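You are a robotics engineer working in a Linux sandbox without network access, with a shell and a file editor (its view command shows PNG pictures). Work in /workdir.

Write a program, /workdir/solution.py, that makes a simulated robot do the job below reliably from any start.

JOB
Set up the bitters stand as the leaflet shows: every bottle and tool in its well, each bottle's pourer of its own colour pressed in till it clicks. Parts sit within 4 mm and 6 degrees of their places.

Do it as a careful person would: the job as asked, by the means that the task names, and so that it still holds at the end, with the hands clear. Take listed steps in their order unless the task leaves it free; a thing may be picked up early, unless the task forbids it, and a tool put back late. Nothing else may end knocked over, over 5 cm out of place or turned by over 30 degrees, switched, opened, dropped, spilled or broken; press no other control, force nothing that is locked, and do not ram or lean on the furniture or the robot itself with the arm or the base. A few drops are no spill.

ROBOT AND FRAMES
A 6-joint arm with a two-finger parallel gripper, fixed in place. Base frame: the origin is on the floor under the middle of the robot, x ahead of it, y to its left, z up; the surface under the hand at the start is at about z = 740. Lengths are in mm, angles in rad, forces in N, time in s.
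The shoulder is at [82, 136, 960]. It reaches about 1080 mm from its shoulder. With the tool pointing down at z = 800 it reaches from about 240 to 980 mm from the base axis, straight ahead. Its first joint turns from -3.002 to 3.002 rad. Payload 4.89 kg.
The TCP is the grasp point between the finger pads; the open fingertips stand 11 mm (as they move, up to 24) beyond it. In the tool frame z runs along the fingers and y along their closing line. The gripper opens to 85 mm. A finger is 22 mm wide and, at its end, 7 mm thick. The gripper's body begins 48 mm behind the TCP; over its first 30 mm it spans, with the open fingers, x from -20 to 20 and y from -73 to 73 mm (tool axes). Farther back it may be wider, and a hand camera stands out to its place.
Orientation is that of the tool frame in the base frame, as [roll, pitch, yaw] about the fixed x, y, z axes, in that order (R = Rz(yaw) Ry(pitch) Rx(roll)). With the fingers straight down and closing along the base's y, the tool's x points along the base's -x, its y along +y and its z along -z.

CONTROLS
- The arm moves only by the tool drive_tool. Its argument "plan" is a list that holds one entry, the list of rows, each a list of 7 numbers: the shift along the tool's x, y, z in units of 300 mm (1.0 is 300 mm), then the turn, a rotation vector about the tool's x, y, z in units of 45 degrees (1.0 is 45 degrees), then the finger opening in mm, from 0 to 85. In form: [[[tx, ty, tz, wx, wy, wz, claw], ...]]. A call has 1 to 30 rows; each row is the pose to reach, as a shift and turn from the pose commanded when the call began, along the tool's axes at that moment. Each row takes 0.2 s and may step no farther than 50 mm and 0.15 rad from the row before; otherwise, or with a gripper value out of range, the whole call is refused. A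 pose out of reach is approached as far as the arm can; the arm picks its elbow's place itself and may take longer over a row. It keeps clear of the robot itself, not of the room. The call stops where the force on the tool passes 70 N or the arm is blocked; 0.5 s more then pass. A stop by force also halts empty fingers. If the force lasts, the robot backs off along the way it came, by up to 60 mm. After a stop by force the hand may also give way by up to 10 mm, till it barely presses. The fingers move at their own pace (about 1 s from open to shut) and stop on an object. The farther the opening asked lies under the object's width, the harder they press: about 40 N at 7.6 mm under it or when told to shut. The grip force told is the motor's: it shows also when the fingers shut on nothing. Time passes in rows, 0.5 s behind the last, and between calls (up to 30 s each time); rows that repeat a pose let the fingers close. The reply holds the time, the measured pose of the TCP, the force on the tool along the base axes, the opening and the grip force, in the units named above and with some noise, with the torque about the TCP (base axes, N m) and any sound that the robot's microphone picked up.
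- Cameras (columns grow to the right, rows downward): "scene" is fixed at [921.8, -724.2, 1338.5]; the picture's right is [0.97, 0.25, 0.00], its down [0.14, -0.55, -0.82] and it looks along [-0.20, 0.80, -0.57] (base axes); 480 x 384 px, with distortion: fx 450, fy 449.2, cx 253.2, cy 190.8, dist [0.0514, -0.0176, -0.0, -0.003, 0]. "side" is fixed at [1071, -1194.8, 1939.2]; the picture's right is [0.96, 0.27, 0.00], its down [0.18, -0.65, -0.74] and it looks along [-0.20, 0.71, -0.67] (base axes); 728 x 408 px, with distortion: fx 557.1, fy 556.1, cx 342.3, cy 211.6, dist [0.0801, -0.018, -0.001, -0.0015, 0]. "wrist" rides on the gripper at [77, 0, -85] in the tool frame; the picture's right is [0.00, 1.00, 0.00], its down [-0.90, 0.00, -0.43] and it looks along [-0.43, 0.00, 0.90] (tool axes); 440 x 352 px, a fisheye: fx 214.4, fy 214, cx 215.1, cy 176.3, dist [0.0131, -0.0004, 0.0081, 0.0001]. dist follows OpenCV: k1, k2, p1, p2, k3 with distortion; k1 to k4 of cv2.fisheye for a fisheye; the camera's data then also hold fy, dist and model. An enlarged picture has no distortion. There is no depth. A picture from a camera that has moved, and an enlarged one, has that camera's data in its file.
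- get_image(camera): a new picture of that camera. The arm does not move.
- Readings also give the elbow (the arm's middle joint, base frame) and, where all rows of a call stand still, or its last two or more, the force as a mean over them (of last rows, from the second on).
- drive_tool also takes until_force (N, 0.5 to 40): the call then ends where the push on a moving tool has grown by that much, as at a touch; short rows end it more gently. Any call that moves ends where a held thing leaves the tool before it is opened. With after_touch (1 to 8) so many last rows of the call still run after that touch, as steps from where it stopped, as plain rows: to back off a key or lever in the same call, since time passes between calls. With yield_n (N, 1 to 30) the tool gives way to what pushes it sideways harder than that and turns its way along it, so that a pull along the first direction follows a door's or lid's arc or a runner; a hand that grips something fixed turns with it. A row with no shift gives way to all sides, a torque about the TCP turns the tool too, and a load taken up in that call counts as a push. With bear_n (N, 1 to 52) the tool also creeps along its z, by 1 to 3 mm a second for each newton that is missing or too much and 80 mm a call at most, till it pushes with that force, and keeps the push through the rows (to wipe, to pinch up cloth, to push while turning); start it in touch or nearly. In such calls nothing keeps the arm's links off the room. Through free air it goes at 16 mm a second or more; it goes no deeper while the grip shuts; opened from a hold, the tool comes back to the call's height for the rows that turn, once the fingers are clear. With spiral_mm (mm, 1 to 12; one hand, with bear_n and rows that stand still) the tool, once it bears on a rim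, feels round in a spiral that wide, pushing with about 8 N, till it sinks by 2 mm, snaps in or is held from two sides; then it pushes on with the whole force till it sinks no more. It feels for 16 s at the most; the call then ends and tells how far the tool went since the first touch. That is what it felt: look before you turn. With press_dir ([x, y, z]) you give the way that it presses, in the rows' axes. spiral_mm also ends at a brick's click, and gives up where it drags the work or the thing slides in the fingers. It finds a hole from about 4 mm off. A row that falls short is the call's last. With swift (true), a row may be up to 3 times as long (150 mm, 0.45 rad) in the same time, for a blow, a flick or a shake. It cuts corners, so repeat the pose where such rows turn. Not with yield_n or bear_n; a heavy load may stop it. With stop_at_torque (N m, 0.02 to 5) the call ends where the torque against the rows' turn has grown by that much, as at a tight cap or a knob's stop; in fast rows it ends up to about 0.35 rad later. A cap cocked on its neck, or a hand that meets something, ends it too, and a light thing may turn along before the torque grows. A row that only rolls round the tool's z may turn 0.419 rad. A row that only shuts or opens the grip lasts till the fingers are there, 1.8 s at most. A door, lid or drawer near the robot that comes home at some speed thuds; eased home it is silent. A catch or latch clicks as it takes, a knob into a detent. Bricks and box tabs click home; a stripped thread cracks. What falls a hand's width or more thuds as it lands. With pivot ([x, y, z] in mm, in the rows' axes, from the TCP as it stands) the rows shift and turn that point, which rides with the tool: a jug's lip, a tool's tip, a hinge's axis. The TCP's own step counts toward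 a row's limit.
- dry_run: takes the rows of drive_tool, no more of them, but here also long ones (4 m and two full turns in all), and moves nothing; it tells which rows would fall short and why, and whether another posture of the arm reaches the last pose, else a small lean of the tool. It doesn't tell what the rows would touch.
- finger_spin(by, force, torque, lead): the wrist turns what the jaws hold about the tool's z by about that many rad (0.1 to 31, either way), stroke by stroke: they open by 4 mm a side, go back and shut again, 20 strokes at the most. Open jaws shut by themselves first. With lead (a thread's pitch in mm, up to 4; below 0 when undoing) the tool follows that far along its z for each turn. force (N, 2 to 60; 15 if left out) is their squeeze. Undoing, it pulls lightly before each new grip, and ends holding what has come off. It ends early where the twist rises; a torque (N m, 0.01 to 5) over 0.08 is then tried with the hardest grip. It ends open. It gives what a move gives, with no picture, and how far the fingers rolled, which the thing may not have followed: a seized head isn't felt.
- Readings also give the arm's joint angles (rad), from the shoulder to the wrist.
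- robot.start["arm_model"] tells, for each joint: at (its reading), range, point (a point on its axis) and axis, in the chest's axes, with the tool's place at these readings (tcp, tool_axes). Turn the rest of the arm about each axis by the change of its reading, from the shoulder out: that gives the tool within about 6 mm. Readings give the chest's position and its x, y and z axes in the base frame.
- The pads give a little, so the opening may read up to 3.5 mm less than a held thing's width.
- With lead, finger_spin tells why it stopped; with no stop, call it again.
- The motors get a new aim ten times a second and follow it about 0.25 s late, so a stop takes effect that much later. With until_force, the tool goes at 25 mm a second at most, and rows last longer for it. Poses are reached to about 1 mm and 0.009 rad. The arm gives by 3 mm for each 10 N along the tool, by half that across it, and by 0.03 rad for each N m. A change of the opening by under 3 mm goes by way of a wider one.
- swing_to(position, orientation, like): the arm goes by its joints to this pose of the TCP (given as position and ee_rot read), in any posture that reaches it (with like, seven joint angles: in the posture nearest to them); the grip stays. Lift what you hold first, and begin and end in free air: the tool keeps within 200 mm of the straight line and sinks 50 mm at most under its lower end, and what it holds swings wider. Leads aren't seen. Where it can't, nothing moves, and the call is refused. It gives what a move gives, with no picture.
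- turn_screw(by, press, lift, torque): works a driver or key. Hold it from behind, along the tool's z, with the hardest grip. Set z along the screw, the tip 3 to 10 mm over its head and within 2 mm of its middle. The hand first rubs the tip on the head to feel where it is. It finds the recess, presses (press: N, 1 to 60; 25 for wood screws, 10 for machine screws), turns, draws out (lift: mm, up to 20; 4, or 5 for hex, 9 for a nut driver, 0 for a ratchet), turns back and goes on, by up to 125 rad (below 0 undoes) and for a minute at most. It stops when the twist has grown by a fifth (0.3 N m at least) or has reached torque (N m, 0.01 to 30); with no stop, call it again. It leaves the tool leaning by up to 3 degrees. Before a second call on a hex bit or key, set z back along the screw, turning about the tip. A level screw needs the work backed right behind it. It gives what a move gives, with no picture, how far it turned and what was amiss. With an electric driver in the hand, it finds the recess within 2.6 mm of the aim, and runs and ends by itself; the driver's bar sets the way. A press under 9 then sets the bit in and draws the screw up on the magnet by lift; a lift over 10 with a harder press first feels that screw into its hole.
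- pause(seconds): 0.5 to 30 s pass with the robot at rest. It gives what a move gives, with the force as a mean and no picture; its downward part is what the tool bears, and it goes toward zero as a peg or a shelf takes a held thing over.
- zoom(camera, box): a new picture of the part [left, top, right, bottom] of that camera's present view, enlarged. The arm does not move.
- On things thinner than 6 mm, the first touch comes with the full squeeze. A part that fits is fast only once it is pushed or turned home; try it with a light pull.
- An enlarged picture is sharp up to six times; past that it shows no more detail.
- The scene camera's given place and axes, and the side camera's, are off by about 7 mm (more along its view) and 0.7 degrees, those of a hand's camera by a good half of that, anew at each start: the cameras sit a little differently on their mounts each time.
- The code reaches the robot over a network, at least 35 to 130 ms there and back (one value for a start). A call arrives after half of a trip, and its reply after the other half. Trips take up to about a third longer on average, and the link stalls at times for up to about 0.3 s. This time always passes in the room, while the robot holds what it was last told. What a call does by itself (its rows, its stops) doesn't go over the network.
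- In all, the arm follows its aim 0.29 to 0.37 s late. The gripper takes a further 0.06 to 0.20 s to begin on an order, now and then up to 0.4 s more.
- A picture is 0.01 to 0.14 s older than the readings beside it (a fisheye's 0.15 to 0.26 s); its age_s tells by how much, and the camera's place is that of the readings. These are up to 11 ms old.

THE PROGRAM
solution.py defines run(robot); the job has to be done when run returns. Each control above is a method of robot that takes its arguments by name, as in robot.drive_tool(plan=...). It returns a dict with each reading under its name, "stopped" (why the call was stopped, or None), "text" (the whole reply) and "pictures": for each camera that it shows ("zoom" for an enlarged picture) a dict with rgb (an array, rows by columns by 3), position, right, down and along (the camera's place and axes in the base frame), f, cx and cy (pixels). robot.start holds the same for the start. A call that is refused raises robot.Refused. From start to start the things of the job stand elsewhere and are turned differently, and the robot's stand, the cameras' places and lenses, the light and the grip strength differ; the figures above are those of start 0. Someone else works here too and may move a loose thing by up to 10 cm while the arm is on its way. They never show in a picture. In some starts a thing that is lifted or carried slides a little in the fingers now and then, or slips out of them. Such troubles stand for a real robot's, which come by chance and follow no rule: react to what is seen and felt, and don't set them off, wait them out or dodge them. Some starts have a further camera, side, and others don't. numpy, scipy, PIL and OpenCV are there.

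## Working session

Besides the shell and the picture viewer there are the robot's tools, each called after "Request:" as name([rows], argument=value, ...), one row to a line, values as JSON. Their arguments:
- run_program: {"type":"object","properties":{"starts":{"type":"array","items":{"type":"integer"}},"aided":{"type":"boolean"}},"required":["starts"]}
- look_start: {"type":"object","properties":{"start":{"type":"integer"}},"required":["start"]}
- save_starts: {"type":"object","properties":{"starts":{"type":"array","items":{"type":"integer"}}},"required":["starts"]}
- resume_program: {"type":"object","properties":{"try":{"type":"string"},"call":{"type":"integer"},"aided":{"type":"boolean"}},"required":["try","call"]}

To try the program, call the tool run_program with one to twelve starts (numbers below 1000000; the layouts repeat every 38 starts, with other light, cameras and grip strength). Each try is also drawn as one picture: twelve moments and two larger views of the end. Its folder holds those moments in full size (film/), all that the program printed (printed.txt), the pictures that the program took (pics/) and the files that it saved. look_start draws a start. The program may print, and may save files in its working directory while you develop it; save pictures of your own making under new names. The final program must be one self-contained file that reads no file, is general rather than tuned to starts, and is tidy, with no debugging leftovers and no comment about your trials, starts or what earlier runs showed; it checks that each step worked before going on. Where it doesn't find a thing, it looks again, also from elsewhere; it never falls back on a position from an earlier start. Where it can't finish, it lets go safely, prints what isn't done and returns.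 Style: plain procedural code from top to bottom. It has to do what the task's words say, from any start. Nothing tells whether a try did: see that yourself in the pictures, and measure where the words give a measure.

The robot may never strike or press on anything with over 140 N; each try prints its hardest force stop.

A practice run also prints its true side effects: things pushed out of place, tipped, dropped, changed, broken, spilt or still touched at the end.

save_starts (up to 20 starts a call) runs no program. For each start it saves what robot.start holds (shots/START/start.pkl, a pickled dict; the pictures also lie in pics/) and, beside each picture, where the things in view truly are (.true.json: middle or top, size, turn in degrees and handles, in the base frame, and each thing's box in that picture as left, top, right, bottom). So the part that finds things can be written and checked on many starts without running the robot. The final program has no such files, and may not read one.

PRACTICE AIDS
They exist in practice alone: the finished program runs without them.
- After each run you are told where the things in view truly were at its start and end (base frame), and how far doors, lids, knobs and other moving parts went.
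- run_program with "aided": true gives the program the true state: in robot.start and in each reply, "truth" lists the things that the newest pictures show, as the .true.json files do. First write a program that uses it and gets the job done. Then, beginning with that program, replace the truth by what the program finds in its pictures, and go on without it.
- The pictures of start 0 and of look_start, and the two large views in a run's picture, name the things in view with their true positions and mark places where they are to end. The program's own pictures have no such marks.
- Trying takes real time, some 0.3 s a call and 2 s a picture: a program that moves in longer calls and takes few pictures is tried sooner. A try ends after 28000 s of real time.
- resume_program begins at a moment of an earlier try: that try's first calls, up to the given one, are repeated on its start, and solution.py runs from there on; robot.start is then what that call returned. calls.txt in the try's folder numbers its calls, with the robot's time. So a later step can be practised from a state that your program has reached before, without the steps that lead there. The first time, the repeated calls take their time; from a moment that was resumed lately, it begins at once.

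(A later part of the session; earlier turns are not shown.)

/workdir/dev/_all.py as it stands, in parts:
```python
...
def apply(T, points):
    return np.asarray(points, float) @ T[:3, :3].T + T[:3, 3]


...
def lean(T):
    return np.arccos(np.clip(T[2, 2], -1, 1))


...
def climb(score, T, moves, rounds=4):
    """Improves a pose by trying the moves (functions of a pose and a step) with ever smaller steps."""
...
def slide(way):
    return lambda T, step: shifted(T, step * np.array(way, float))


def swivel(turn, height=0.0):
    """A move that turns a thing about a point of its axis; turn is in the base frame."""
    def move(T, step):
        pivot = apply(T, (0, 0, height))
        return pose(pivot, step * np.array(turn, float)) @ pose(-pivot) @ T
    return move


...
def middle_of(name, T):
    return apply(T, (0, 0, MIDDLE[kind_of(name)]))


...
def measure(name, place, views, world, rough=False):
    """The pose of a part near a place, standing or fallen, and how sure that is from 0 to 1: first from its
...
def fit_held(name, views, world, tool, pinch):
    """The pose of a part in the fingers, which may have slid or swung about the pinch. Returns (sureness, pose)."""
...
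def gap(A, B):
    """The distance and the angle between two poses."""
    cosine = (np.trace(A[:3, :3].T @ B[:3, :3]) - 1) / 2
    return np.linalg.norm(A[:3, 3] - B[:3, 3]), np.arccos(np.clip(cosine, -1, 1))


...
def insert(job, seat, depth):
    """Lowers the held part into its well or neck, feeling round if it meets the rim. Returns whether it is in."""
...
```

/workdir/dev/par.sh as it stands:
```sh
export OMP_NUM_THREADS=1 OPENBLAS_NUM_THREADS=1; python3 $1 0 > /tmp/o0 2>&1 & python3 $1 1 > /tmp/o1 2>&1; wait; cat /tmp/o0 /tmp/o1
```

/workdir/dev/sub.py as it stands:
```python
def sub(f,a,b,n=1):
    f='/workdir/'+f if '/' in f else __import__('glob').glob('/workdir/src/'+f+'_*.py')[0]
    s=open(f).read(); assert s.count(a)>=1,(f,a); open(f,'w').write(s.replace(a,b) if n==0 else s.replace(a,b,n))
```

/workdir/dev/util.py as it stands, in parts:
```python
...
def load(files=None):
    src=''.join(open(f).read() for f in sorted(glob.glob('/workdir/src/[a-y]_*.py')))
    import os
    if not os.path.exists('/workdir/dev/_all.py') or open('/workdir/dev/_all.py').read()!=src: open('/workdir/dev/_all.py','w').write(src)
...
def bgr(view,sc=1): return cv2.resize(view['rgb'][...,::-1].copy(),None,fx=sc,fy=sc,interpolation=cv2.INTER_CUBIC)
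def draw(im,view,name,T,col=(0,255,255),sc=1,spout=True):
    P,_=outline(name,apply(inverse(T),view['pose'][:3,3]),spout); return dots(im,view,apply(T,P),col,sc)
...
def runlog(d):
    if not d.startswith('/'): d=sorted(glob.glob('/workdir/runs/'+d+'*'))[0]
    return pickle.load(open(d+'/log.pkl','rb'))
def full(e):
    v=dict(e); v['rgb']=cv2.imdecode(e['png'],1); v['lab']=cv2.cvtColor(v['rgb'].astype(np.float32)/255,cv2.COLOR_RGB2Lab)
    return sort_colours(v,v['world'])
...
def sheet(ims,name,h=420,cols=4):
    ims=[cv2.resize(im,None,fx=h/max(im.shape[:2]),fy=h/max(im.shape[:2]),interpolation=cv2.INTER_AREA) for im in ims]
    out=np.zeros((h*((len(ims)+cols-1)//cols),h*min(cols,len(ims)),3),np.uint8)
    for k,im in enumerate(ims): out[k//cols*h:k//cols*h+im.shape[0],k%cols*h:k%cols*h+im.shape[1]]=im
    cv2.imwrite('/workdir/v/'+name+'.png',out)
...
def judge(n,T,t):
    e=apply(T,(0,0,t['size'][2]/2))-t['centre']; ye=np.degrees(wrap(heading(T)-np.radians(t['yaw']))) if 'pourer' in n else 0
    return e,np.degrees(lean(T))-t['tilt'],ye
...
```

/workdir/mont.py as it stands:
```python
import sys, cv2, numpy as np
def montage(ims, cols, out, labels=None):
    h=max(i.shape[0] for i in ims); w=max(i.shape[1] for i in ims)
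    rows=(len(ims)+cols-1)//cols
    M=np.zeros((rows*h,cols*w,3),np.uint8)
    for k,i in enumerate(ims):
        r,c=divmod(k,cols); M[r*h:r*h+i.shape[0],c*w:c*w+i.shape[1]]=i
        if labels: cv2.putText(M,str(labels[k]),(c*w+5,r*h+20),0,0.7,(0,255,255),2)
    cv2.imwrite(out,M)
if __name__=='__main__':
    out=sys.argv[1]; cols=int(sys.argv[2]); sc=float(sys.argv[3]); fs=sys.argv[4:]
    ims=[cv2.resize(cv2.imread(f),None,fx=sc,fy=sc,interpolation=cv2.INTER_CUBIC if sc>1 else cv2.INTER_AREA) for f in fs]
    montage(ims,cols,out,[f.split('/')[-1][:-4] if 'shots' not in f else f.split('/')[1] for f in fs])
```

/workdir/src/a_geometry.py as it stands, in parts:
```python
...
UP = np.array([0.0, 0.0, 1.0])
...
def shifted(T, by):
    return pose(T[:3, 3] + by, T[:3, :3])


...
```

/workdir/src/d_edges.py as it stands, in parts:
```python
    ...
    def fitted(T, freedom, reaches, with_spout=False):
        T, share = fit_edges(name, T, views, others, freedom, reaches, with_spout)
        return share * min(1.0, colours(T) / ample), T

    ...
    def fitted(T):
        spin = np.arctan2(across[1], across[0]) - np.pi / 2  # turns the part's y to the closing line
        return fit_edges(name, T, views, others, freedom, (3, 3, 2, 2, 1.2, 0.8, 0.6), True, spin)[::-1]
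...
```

View /workdir/v/a.png

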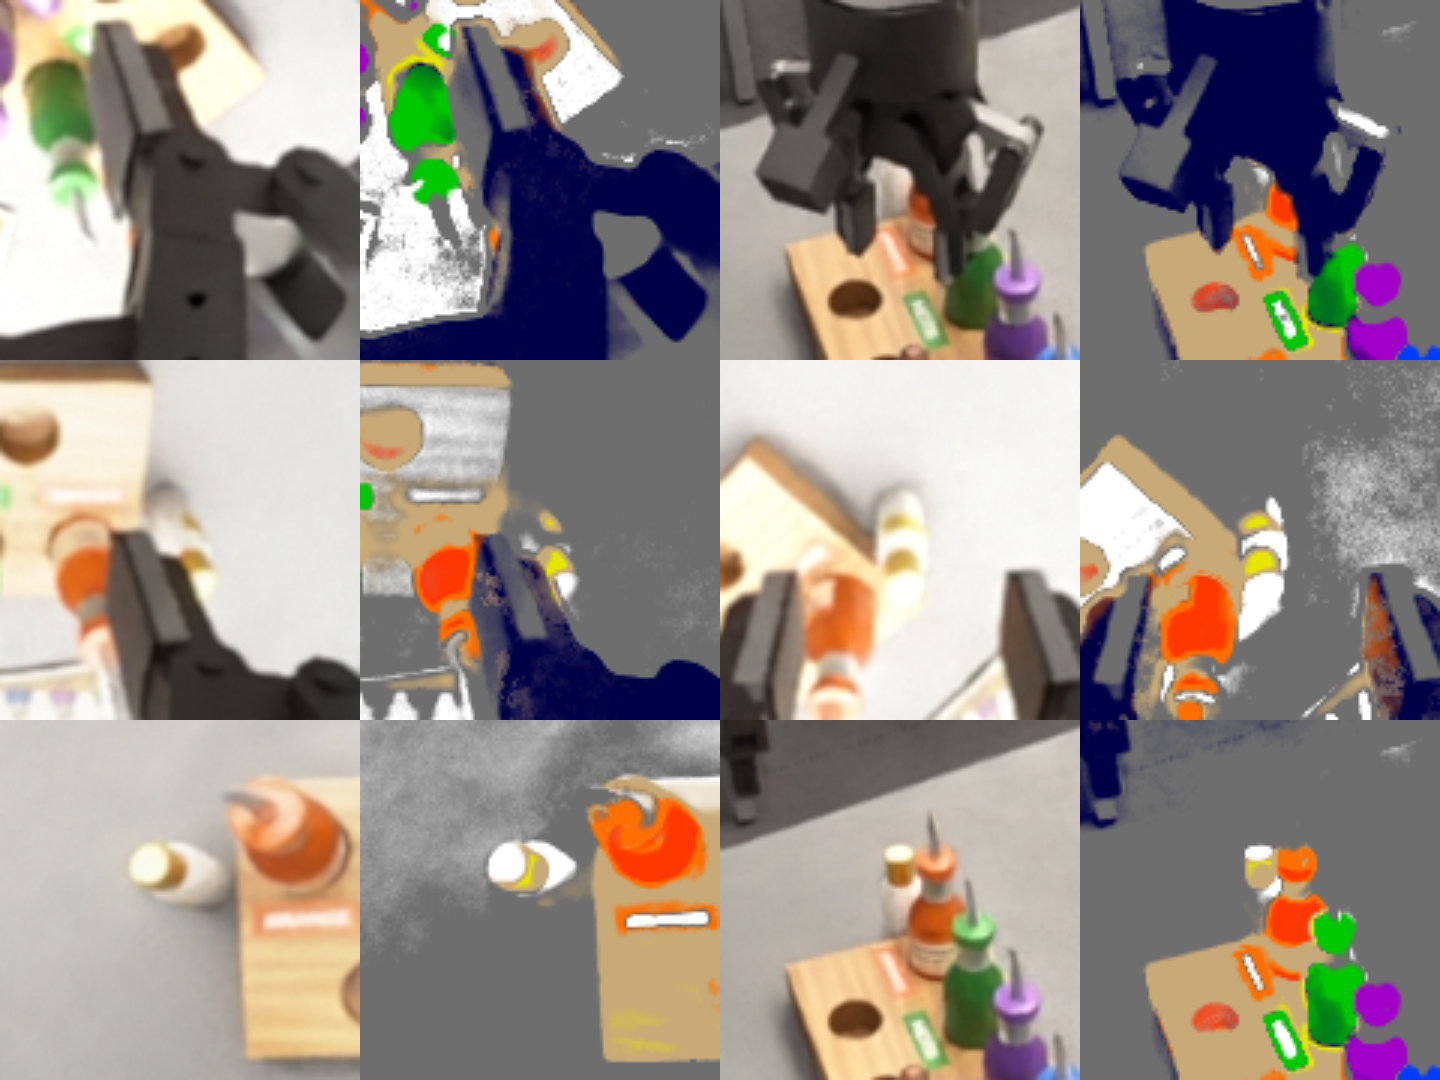

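```bash
cd /workdir/dev && cat > t25.py <<'EOF'
from util import *
import _all,os
# caches hard cases of runs 015/016
f='/workdir/dev/hard.pkl'; out=[]
for d in sorted(glob.glob('/workdir/runs/01[456]_*')):
    L=runlog(d); by={e['call']:e for e in L}; hist={}
    for l in open(d+'/trace.txt'):
        m=re.match(r'\[(\d+) .*?\] (measure|fit_held) (\d)v ([\d.]+) ([a-z ]+?) \[.*err \[([^\]]*)\] tilt (\d+)',l)
        if not m: continue
        c,k,nv,q,n=int(m[1]),m[2],int(m[3]),float(m[4]),m[5]; e=np.array(m[6].split(),float)
        if c not in by or by[c]['camera']!='wrist' or 'model' in by[c]: continue
        if k=='measure': hist.setdefault(n,[]).append(c); cs=hist[n][-nv:]
        else: cs=[c]
        t=by[c]['truth'][n]; W=by[c]['world']; off=np.linalg.norm(apply(W[n],(0,0,t['size'][2]/2))-t['centre'])
        if off>60 or t['centre'][2]<700: continue
        hard=np.abs(e).max()>3 or q<0.7 or int(m[7])>2
        if hard or (c*7+len(n))%11==0:
            out.append(dict(tag=f"{d.split('start')[1]}:{c}",kind=k,name=n,views=[by[x] for x in cs],world=W,truth=t,old=q,olderr=e,pinch=by[c]['pinch'],tcp=by[c]['tcp'],hard=hard))
pickle.dump(out,open(f,'wb')); print(len(out),sum(c['hard'] for c in out),sum(c['kind']=='fit_held' for c in out))
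EOF
python3 t25.py; ls -la hard.pkl
cat > t26.py <<'EOF'
from util import *
import _all
C=[c for c in pickle.load(open('/workdir/dev/hard.pkl','rb')) if c['kind']==os.environ['K']] if (os:=__import__('os')) else 0
if os.environ.get('NOP'): C=[c for c in C if 'pourer' not in c['name']]
bad=oldbad=0; t0=time.time()
for c in C[int(sys.argv[1])::2]:
    V=[full(v) for v in c['views']]; n=c['name']; W=c['world']
    q,T=fit_held(n,V,W,c['tcp'],c['pinch']) if c['kind']=='fit_held' else measure(n,middle_of(n,W[n]),V,W)
    e,dl,dy=judge(n,T,c['truth']); 
    if n=='thimble': dl=min(abs(dl),abs(180-np.degrees(lean(T))-c['truth']['tilt']))
    b=np.abs(e).max()>3.5 or abs(dl)>6; ob=np.abs(c['olderr']).max()>3.5; bad+=b; oldbad+=ob
    if b or ob: print(c['tag'],n,f"{len(V)}v old {c['old']:.2f}",c['olderr'],f"new {q:.2f}",e.round(1),f"dl {dl:.0f} tilt {c['truth']['tilt']}",'BAD' if b else '')
print('cases',len(C)//2,'bad',bad,'old',oldbad,'time',round(time.time()-t0))
EOF
K=fit_held bash par.sh t26.py
```

```text
372 260 114
-rw-r--r-- 1 agent agent 89752066 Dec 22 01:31 hard.pkl
516:77 orange bottle 1v old 0.68 [-8.1 -4.8 -0.3] new 0.68 [-8.2 -4.8 -0.1] dl -7 tilt 8 BAD
516:113 orange bottle 1v old 0.46 [-8.8 -4.5 -0. ] new 0.46 [-8.7 -4.5 -0.1] dl -7 tilt 8 BAD
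516:409 purple pourer 1v old 0.56 [ 2.  -3.4 -5.1] new 0.57 [ 2.  -3.3 -5. ] dl -3 tilt 7 BAD
556:205 orange pourer 1v old 0.59 [-1.5  2.8  6.8] new 0.58 [-1.5  2.8  6.9] dl -6 tilt 7 BAD
556:210 orange pourer 1v old 0.56 [  6.7 -22.6 -21. ] new 0.55 [  6.7 -22.7 -21. ] dl -13 tilt 14 BAD
1024:264 blue pourer 1v old 0.76 [-0.1 -0.9  3.8] new 0.76 [ 0.3 -1.7  5.1] dl 5 tilt 8 BAD
1026:295 blue pourer 1v old 0.37 [-1.6 -3.2 35.5] new 0.35 [-3.5 -3.9 34. ] dl -11 tilt 12 BAD
1067:128 purple bottle 1v old 0.79 [ 2.3  2.5 -5.2] new 0.75 [ 2.4  2.7 -5.4] dl 0 tilt 72 BAD
868:279 muddler 1v old 0.63 [ 0.8 -0.  21.3] new 0.64 [ 0.8 -0.  21.2] dl 1 tilt 0 BAD
868:284 muddler 1v old 0.64 [ -2.9   6.8 -21.6] new 0.64 [ -2.9   6.8 -21.6] dl 3 tilt 8 BAD
907:351 mister 1v old 0.67 [-0.3 -1.2 23.2] new 0.69 [-0.3 -1.2 23.4] dl 1 tilt 0 BAD
946:355 mister 1v old 0.73 [ 0.3 -0.1 39.7] new 0.73 [ 0.3 -0.  39.6] dl 0 tilt 0 BAD
946:366 mister 1v old 0.45 [-16.1  48.    7.4] new 0.45 [-16.1  48.    7.3] dl -48 tilt 48 BAD
985:299 mister 1v old 0.69 [ 0.7 -1.4 43.2] new 0.66 [ 0.6 -1.4 43.4] dl -0 tilt 1 BAD
cases 57 bad 14 old 14 time 35
516:86 orange bottle 1v old 0.66 [-9.6 -5.5 -0.8] new 0.65 [-9.8 -5.6 -1.1] dl -6 tilt 8 BAD
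516:139 orange bottle 1v old 0.58 [-11.3  -6.5  -2. ] new 0.58 [-11.4  -6.5  -1.9] dl -4 tilt 8 BAD
556:207 orange pourer 1v old 0.58 [  6.1 -18.2 -25.5] new 0.53 [-0.2  3.4  8.9] dl -10 tilt 10 BAD
1024:262 blue pourer 1v old 0.56 [ 4.1 -4.6 14.5] new 0.43 [ 4.2 -4.5 18. ] dl 6 tilt 3 BAD
1067:131 purple bottle 1v old 0.76 [ 1.  -2.5 -3.7] new 0.75 [ 1.  -2.8 -4. ] dl -0 tilt 27 BAD
1067:256 purple pourer 1v old 0.29 [-5.   1.9 33.4] new 0.31 [-5.   1.9 33.4] dl -24 tilt 24 BAD
829:181 orange pourer 1v old 0.48 [ 5.   4.1 37.1] new 0.43 [ 5.2  3.  38.6] dl -17 tilt 22 BAD
868:281 muddler 1v old 0.73 [  3.9  -3.  -15.6] new 0.73 [ 1.5  0.6 20.8] dl -1 tilt 5 BAD
907:353 mister 1v old 0.76 [-0.7 -0.8 23.1] new 0.71 [-0.7 -0.8 23.1] dl -1 tilt 1 BAD
946:357 mister 1v old 0.57 [-12.4  40.9   7.5] new 0.57 [-9.9 33.4 26.8] dl -40 tilt 45 BAD
cases 57 bad 10 old 10 time 37
```

```bash
cd /workdir/dev && cat > t27.py <<'EOF'
from util import *
C={c['tag']:c for c in pickle.load(open('/workdir/dev/hard.pkl','rb'))}
ims=[]
for tag in sys.argv[1:]:
    c=C[tag]; V=[full(v) for v in c['views']]; n=c['name']; W=c['world']
    q,T=fit_held(n,V,W,c['tcp'],c['pinch']) if c['kind']=='fit_held' else measure(n,middle_of(n,W[n]),V,W)
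    im=draw(bgr(V[-1]),V[-1],n,T); cv2.putText(im,f"{tag} {q:.2f}",(10,40),0,1.2,(0,0,255),2); ims.append(im)
sheet(ims,'a',400,4)
EOF
python3 t27.py 516:77 516:409 556:205 1024:262 1026:295 868:279 907:351 946:355 985:299 829:181 1067:128 868:284
```

```text
(no output)
```

View /workdir/v/a.png

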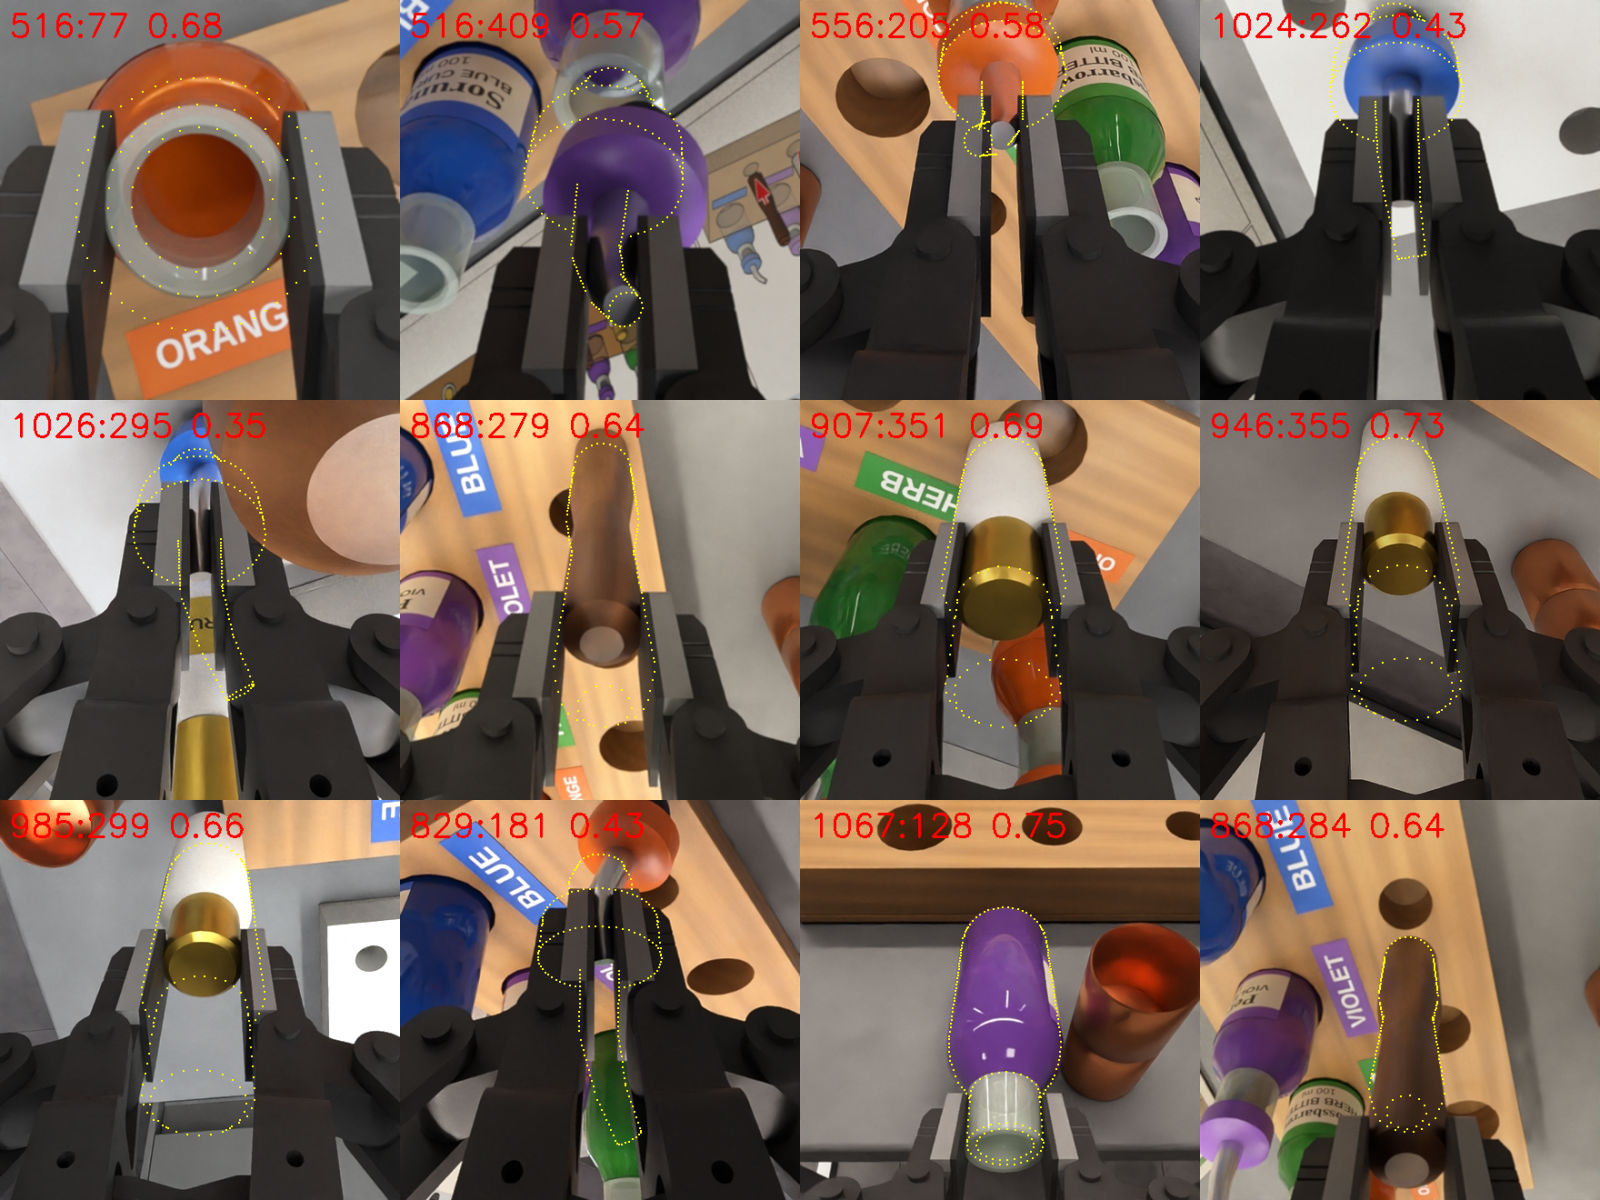

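```bash
cd /workdir && python3 - <<'EOF'
import glob,re,numpy as np
for d in sorted(glob.glob('runs/01[1-6]_*')):
    try: L=open(d+'/trace.txt').read().splitlines()
    except: continue
    dirty=None
    for l in L:
        if 'grip >' in l: dirty=False
        if 'LETTING' in l: dirty=True
        m=re.search(r'fit_held.*change \[([^\]]*)\]',l)
        if m and not dirty and np.abs(np.array(m[1].split(),float)).max()>3.3: print(d[5:],re.sub(' +',' ',l)[:170])
        if 'left the tool' in l and not dirty: print(d[5:],'SLIP',re.sub(' +',' ',l)[:30],l[-70:])
EOF
grep -A4 "left the tool" runs/014_*/trace.txt | grep -v "check_parts\|carry\|travel" | sed 's/  */ /g' | cut -c1-150 | head -5; for d in runs/014_*; do grep -A8 "left the tool" $d/trace.txt | grep -e "left the" -e "^      " | sed 's/  */ /g; s/~.*command//' | cut -c1-150; done
```

```text
012_start3 [173 314s r620] fit_held 1v 0.80 orange pourer [ 827. -229.9 884.7] lean 24.4 yaw 35 err [ 2.2 -0.1 1.2] tilt 37 yaw 152.0 change [ 9.6 -8.1 1.8]
012_start3 [174 314s r625] fit_held 1v 0.54 orange pourer [ 824.9 -227.8 884.4] lean 18.1 yaw -9 err [ 2.5 -0.5 2.3] tilt 37 yaw 152.0 change [ 7.2 -6.3 0.7]
012_start3 SLIP [387 707s r1166] ~ stopped in  command ['heard: thud'] [ 803.3 -292.8 1000.3] [0.4, -0.8, -1.7] w 0.0
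013_start10 [252 445s r835] fit_held 1v 0.97 muddler [ 652.3 -222.6 790.5] lean 0.5 yaw -0 err [-1. -0.1 1. ] tilt 1 change [ 0.4 -0.3 -3.6]
013_start13 [30 78s r213] fit_held 1v 0.89 orange bottle [437. 80.6 787.9] lean 0.6 yaw 0 err [0.7 0.9 1.4] tilt 0 change [ 0.3 -0.4 -4.8]
013_start4 [291 676s r1219] fit_held 1v 0.92 blue pourer [ 812.3 -194. 901.9] lean 89.1 yaw -41 err [ 1.3 -1.2 0.5] tilt 89 yaw -41.0 change [ 0.8 -1.5 -5.4]
013_start6 [37 90s r247] fit_held 1v 0.91 orange bottle [665.9 224.3 795.2] lean 0.8 yaw 31 err [1.2 1.1 1.7] tilt 0 change [ 0.1 -0.5 -5.8]
014_start122 SLIP [59 116s r361] ~ stopped in ro  the tool; the commande [] [433.4 124.2 924.5] [-0.4, -0.4, 0.4] w 0.0
014_start242 SLIP [226 417s r1176] ~ stopped in  e tool; the commande [] [ 661.8 -252.7  921.9] [-0.4, 0.1, -0.9] w 0.0
014_start242 SLIP [255 472s r1301] ~ stopped in  e tool; the commande [] [ 659.4 -158.3  930.4] [-0.7, -0.9, 0.0] w 0.0
014_start39 SLIP [75 148s r503] ~ stopped in ro t the tool; the commande [] [622.7 351.  923. ] [0.0, 0.4, -0.5] w 0.0
014_start39 SLIP [315 574s r1532] ~ stopped in   the tool; the commande [] [705.7 -94.8 920.3] [-0.4, 0.1, -1.0] w 0.0
014_start477 SLIP [173 316s r1031] ~ stopped in  t the tool; the command [] [654.9 -96.9 934.7] [0.3, -0.1, -0.3] w 0.0
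014_start477 SLIP [298 568s r1648] ~ stopped in  he tool; the commande [] [ 753.5 -156.3  923.1] [-0.2, 0.0, 0.2] w 0.0
015_start516 [139 260s r542] fit_held 1v 0.58 orange bottle [536.2 144.9 784.7] lean 3.5 yaw 31 err [-11.3 -6.5 -2. ] tilt 8 change [-7.4 -3.8 -1.9]
015_start516 [259 493s r1032] fit_held 1v 0.89 blue bottle [712.1 -16.5 807.1] lean 0.9 yaw -14 err [0.2 0.2 2.6] tilt 0 change [-0.3 -0.2 3.7]
015_start556 SLIP [931 2791s r5067] ~ stopped in  the command ['heard: thud'] [766.7 -25.5 929.7] [0.3, 0.2, 1.2] w 0.0
015_start556 SLIP [966 2879s r5169] ~ stopped in he tool; the command [] [ 866.3 -109.2  914.7] [-1.2, 0.3, -0.2] w 0.0
015_start790 [238 583s r1323] fit_held 1v 0.98 orange pourer [554.7 203.5 890.8] lean 0.4 yaw -44 err [0.5 1.6 0.3] tilt 1 yaw -42.0 change [ 1.3 1.2 -3.5]
016_start1067 [128 277s r578] fit_held 1v 0.79 purple bottle [ 614.5 -145.4 755.9] lean 72.4 yaw 153 err [ 2.3 2.5 -5.2] tilt 72 change [ -1.4 -1.4 -34.8]
016_start1067 [131 289s r602] fit_held 1v 0.76 purple bottle [ 779.5 -131.9 813.5] lean 26.8 yaw -123 err [ 1. -2.5 -3.7] tilt 27 change [ 11.7 -47.9 11.9]
runs/014_start122/trace.txt:[59 116s r361] ~ stopped in row 6: the held thing left the tool; the commande [] [433.4 124.2 924.5] [-0.4, -0.4, 0.4] w 0
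runs/014_start122/trace.txt-[62 123s r367] search_again > ['green bottle']
runs/014_start122/trace.txt-[73 147s r436] search_parts 
runs/014_start122/trace.txt- 0.84 green bottle [436. 124.6 740. ] lean 0.0 yaw 0 err [-1. 0.6 0.5] tilt 0
--
[59 116s r361] e [] [433.4 124.2 924.5] [-0.4, -0.4, 0.4] w 0.0
 0.84 green bottle [436. 124.6 740. ] lean 0.0 yaw 0 err [-1. 0.6 0.5] tilt 0
[226 417s r1176] e [] [ 661.8 -252.7 921.9] [-0.4, 0.1, -0.9] w 0.0
 0.94 muddler [ 661. -253.5 740. ] lean 0.0 yaw -0 err [-0. -0.5 0.5] tilt 0
[255 472s r1301] e [] [ 659.4 -158.3 930.4] [-0.7, -0.9, 0.0] w 0.0
 0.93 muddler [ 662.6 -231.1 740. ] lean 0.0 yaw -0 err [-0.4 -0.1 0.5] tilt 0
[75 148s r503] e [] [622.7 351. 923. ] [0.0, 0.4, -0.5] w 0.0
 0.81 purple bottle [624.4 349.8 740. ] lean 0.0 yaw 0 err [ 0.4 -1.2 0.5] tilt 0
[315 574s r1532] e [] [705.7 -94.8 920.3] [-0.4, 0.1, -1.0] w 0.0
 0.87 mister [708.7 -92.3 740. ] lean 0.0 yaw -0 err [-0.3 -0.3 -0. ] tilt 0
[173 316s r1031]  [] [654.9 -96.9 934.7] [0.3, -0.1, -0.3] w 0.0
 0.88 purple pourer [ 605.2 -141.5 753.3] lean 86.3 yaw -154 err [-1.4 -0.1 0.4] tilt 90 yaw -142.0
[298 568s r1648] e [] [ 753.5 -156.3 923.1] [-0.2, 0.0, 0.2] w 0.0
 0.50 mister [ 751.6 -152.6 740. ] lean 0.0 yaw -0 err [-0.4 0.4 -0. ] tilt 0
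```

```bash
cd /workdir && python3 - <<'EOF'
import sys,re; sys.path.insert(0,'dev')
from sub import sub
sub('d','''    if options[0][0] < 0.65 or gap(options[0][1], start)[0] > 3:
        options.append(fitted(options[0][1]))
        for swing in (0, -0.25, 0.25, -0.5, 0.5):
            guess = swivel(y, pinch[2])(start, swing)
            share, T = fitted(climb(lambda T: np.nan_to_num(likely(T)), guess, [slide(5 * x), slide(5 * z)], 3)[1])
            options.append((share - 0.05 - 0.2 * gap(T, start)[1], T))
    return max(options, key=lambda option: option[0])
''','''    if options[0][0] < 0.8 or gap(options[0][1], start)[0] > 3:
        options.append(fitted(options[0][1]))
        swung = [swivel(y, pinch[2])(start, angle) for angle in (0, -0.12, 0.12, -0.25, 0.25, -0.5, 0.5)]
        guesses = swung[1:3] + [shifted(start, -sunk * UP) for sunk in range(6, 50, 6)] + [
            climb(lambda T: np.nan_to_num(likely(T)), T, [slide(5 * x), slide(5 * z)], 3)[1] for T in swung]
        options += [(share - 0.05 - 0.2 * gap(T, start)[1], T) for share, T in map(fitted, guesses)]
    return max(options, key=lambda option: option[0])
''')
EOF
cd dev;  K=fit_held bash par.sh t26.py
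```

```text
516:77 orange bottle 1v old 0.68 [-8.1 -4.8 -0.3] new 0.79 [ -5.7  -3.6 -28.8] dl -7 tilt 8 BAD
516:113 orange bottle 1v old 0.46 [-8.8 -4.5 -0. ] new 0.78 [-0.8 -0.4  0.1] dl -0 tilt 8 
516:409 purple pourer 1v old 0.56 [ 2.  -3.4 -5.1] new 0.57 [ 2.  -3.3 -5. ] dl -3 tilt 7 BAD
556:205 orange pourer 1v old 0.59 [-1.5  2.8  6.8] new 0.65 [-0.1 -2.2 -4.8] dl -1 tilt 7 BAD
556:210 orange pourer 1v old 0.56 [  6.7 -22.6 -21. ] new 0.55 [  6.7 -22.7 -21. ] dl -13 tilt 14 BAD
1024:264 blue pourer 1v old 0.76 [-0.1 -0.9  3.8] new 0.76 [ 0.3 -1.7  5.1] dl 5 tilt 8 BAD
1026:295 blue pourer 1v old 0.37 [-1.6 -3.2 35.5] new 0.40 [ -0.8  -2.8 -12.7] dl -12 tilt 12 BAD
1067:128 purple bottle 1v old 0.79 [ 2.3  2.5 -5.2] new 0.75 [ 2.4  2.7 -5.4] dl 0 tilt 72 BAD
868:279 muddler 1v old 0.63 [ 0.8 -0.  21.3] new 0.93 [-0.   1.3 -1. ] dl 1 tilt 0 
868:284 muddler 1v old 0.64 [ -2.9   6.8 -21.6] new 0.64 [ -2.9   6.8 -21.6] dl 3 tilt 8 BAD
907:351 mister 1v old 0.67 [-0.3 -1.2 23.2] new 0.93 [-0.6 -2.  -1.2] dl 1 tilt 0 
946:355 mister 1v old 0.73 [ 0.3 -0.1 39.7] new 0.92 [ 0.3 -0.4  1.5] dl 0 tilt 0 
946:366 mister 1v old 0.45 [-16.1  48.    7.4] new 0.45 [-16.1  48.    7.3] dl -48 tilt 48 BAD
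985:299 mister 1v old 0.69 [ 0.7 -1.4 43.2] new 0.94 [ 0.1 -1.7  0.1] dl -0 tilt 1 
cases 57 bad 9 old 14 time 51
516:86 orange bottle 1v old 0.66 [-9.6 -5.5 -0.8] new 0.73 [ -8.1  -4.4 -50. ] dl -8 tilt 8 BAD
516:139 orange bottle 1v old 0.58 [-11.3  -6.5  -2. ] new 0.72 [-0.4 -0.6  2.1] dl -1 tilt 8 
556:207 orange pourer 1v old 0.58 [  6.1 -18.2 -25.5] new 0.64 [  5.3 -15.  -19.1] dl -3 tilt 10 BAD
1024:262 blue pourer 1v old 0.56 [ 4.1 -4.6 14.5] new 0.85 [-1.1  1.3 -1.2] dl -3 tilt 3 
1067:131 purple bottle 1v old 0.76 [ 1.  -2.5 -3.7] new 0.75 [ 1.  -2.8 -4. ] dl -0 tilt 27 BAD
1067:256 purple pourer 1v old 0.29 [-5.   1.9 33.4] new 0.36 [-3.6  2.6  4. ] dl -23 tilt 24 BAD
829:181 orange pourer 1v old 0.48 [ 5.   4.1 37.1] new 0.43 [ 5.2  3.  38.6] dl -17 tilt 22 BAD
868:281 muddler 1v old 0.73 [  3.9  -3.  -15.6] new 0.93 [0.7 1.2 1.1] dl -0 tilt 5 
907:353 mister 1v old 0.76 [-0.7 -0.8 23.1] new 0.93 [-0.7 -1.2 -0. ] dl -0 tilt 1 
946:357 mister 1v old 0.57 [-12.4  40.9   7.5] new 0.60 [ -9.2  31.2 -15.8] dl -44 tilt 45 BAD
cases 57 bad 6 old 10 time 51
```

```bash
cd /workdir/dev; time K=measure NOP=1 bash par.sh t26.py
```

```text
516:688 mister 1v old 0.12 [32.5 29.9 21.6] new 0.31 [35.1 28.  10.1] dl -68 tilt 120 BAD
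516:695 mister 3v old 0.17 [29.5 34.8 20. ] new 0.19 [29.5 30.7 15.2] dl -40 tilt 120 BAD
516:713 mister 1v old 0.20 [37.5 30.9  4.1] new 0.37 [37.7 30.4  4.8] dl -69 tilt 120 BAD
516:720 mister 3v old 0.19 [28.2 35.4 18.2] new 0.19 [28.2 35.4 18.2] dl -30 tilt 120 BAD
516:739 mister 1v old 0.41 [31.1 20.8  9.9] new 0.41 [31.1 20.8  9.9] dl -42 tilt 120 BAD
516:747 mister 3v old 0.23 [30.9 20.  17.7] new 0.49 [23.4 15.5 18.3] dl -60 tilt 120 BAD
516:767 mister 1v old 0.28 [28.3 20.  19.3] new 0.47 [34.4 22.9 25.4] dl -62 tilt 120 BAD
516:775 mister 3v old 0.33 [25.2 18.6 13.5] new 0.52 [24.  15.7 18.1] dl -59 tilt 120 BAD
516:833 mister 1v old 0.44 [28.2 13.6  7.8] new 0.53 [29.9 19.8 22.7] dl -59 tilt 120 BAD
516:841 mister 3v old 0.52 [22.1 14.4 16.5] new 0.53 [22.1 14.4 16.8] dl -60 tilt 120 BAD
516:1147 mister 1v old 0.23 [31.7 22.9  7. ] new 0.31 [38.  29.2  6.5] dl -68 tilt 120 BAD
516:1154 mister 3v old 0.20 [30.8 27.6 13. ] new 0.20 [30.8 27.6 13. ] dl -30 tilt 120 BAD
556:54 orange bottle 1v old 0.84 [-1.5  1.6 -4.4] new 0.84 [-1.5  1.6 -4.4] dl -1 tilt 90 BAD
556:985 mister 1v old 0.92 [-3.1 -1.6 -5.2] new 0.92 [-3.1 -1.6 -5.2] dl 2 tilt 76 BAD
712:371 muddler 1v old 0.89 [ 2.1 -1.2 -4.7] new 0.89 [ 2.1 -1.2 -4.7] dl -2 tilt 91 BAD
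712:395 muddler 1v old 0.90 [-3.5  0.4 -1.7] new 0.90 [-3.5  0.4 -1.7] dl -5 tilt 91 BAD
712:568 muddler 1v old 0.91 [ 0.4 -0.2 -3.8] new 0.91 [ 0.4 -0.2 -3.8] dl -2 tilt 91 BAD
712:576 muddler 1v old 0.92 [ 1.6  0.7 -3.6] new 0.92 [ 1.6  0.7 -3.6] dl 5 tilt 91 BAD
790:115 green bottle 2v old 0.65 [ 1.8 -0.6 -4.5] new 0.65 [ 1.8 -0.6 -4.5] dl -7 tilt 76 BAD
790:140 green bottle 1v old 0.60 [12.1 -7.9 40.5] new 0.60 [12.1 -7.9 40.5] dl -90 tilt 90 BAD
1067:99 purple bottle 1v old 0.58 [ 8.  10.2 39.5] new 0.58 [ 8.  10.2 39.5] dl -90 tilt 90 BAD
868:320 muddler 1v old 0.54 [ 22.7 -18.7   0.9] new 0.54 [ 22.7 -18.7   0.9] dl 7 tilt 91 BAD
868:328 muddler 3v old 0.51 [ 28.1 -22.6  -4.9] new 0.51 [ 28.1 -22.6  -4.9] dl 4 tilt 91 BAD
868:360 muddler 1v old 0.99 [0.2 3.7 0.6] new 0.99 [0.2 3.7 0.6] dl 0 tilt 0 BAD
946:101 purple bottle 1v old 0.47 [-4.3 13.3  0.5] new 0.47 [-4.3 13.3  0.5] dl 0 tilt 0 BAD
cases 84 bad 25 old 24 time 302
516:691 mister 2v old 0.15 [32.7 31.  24.3] new 0.17 [34.2 34.1  4.5] dl -52 tilt 120 BAD
516:698 mister 3v old 0.20 [37.8 27.9 15.8] new 0.20 [37.8 27.9 15.8] dl -37 tilt 120 BAD
516:716 mister 2v old 0.14 [28.8 25.4  8.3] new 0.19 [35.7 29.9 12.9] dl -34 tilt 120 BAD
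516:723 mister 3v old 0.20 [32.2 33.3 14.2] new 0.21 [26.3 26.4 24.1] dl -57 tilt 120 BAD
516:743 mister 2v old 0.28 [33.7 20.3 12.1] new 0.44 [29.7 19.6 22.3] dl -59 tilt 120 BAD
516:751 mister 3v old 0.23 [19.5 17.6  8.9] new 0.45 [22.9 15.1 17.8] dl -61 tilt 120 BAD
516:771 mister 2v old 0.35 [25.2 18.5 13.6] new 0.49 [22.8 15.  17.6] dl -59 tilt 120 BAD
516:778 mister 3v old 0.29 [35.5 12.8  9. ] new 0.43 [28.3 18.5 20.7] dl -59 tilt 120 BAD
516:836 mister 2v old 0.48 [19.5 12.8 15. ] new 0.48 [22.3 14.6 16.9] dl -59 tilt 120 BAD
516:845 mister 3v old 0.29 [25.  18.6  5.3] new 0.51 [21.7 14.3 15.8] dl -60 tilt 120 BAD
516:1150 mister 2v old 0.16 [38.  34.2  2.9] new 0.22 [27.7 19.1 11.5] dl -51 tilt 120 BAD
516:1157 mister 3v old 0.17 [31.  32.8 24.9] new 0.20 [36.3 29.4 13.4] dl -37 tilt 120 BAD
556:950 mister 1v old 0.60 [-0.5  0.1 -8.8] new 0.93 [-0.4 -0.2  0.6] dl -1 tilt 76 
712:99 purple bottle 1v old 0.84 [-2.1 -0.3 -7.8] new 0.84 [-2.1 -0.3 -7.8] dl -1 tilt 90 BAD
712:483 muddler 1v old 0.90 [-2.  -1.3 -4.6] new 0.90 [-2.  -1.3 -4.6] dl 10 tilt 91 BAD
712:491 muddler 1v old 0.90 [ 2.5 -1.2 -5.4] new 0.90 [ 2.5 -1.2 -5.4] dl -2 tilt 91 BAD
712:507 muddler 1v old 0.91 [-0.1  0.1 -1.3] new 0.88 [ 2.5 -1.2 -5.5] dl -2 tilt 91 BAD
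712:523 muddler 1v old 0.89 [ 2.5 -1.2 -5.3] new 0.89 [ 2.5 -1.2 -5.3] dl -2 tilt 91 BAD
790:111 green bottle 1v old 0.80 [ 2.1 -1.3 -4. ] new 0.80 [ 2.1 -1.3 -4. ] dl -3 tilt 76 BAD
829:112 purple bottle 1v old 0.68 [-9.  16.9  0.5] new 0.68 [-9.  16.9  0.5] dl 0 tilt 0 BAD
868:302 muddler 1v old 0.61 [ 21.6 -15.8   7. ] new 0.61 [ 21.6 -15.8   7. ] dl -64 tilt 91 BAD
868:324 muddler 2v old 0.59 [ 25.4 -21.1   0.8] new 0.59 [ 25.4 -21.1   0.8] dl 2 tilt 91 BAD
868:332 muddler 1v old 0.45 [ 24.8 -24.4   0.4] new 0.45 [ 24.8 -24.4   0.4] dl 1 tilt 91 BAD
cases 84 bad 22 old 22 time 332
real	5m33.600s
user	10m23.521s
sys	0m1.556s
```

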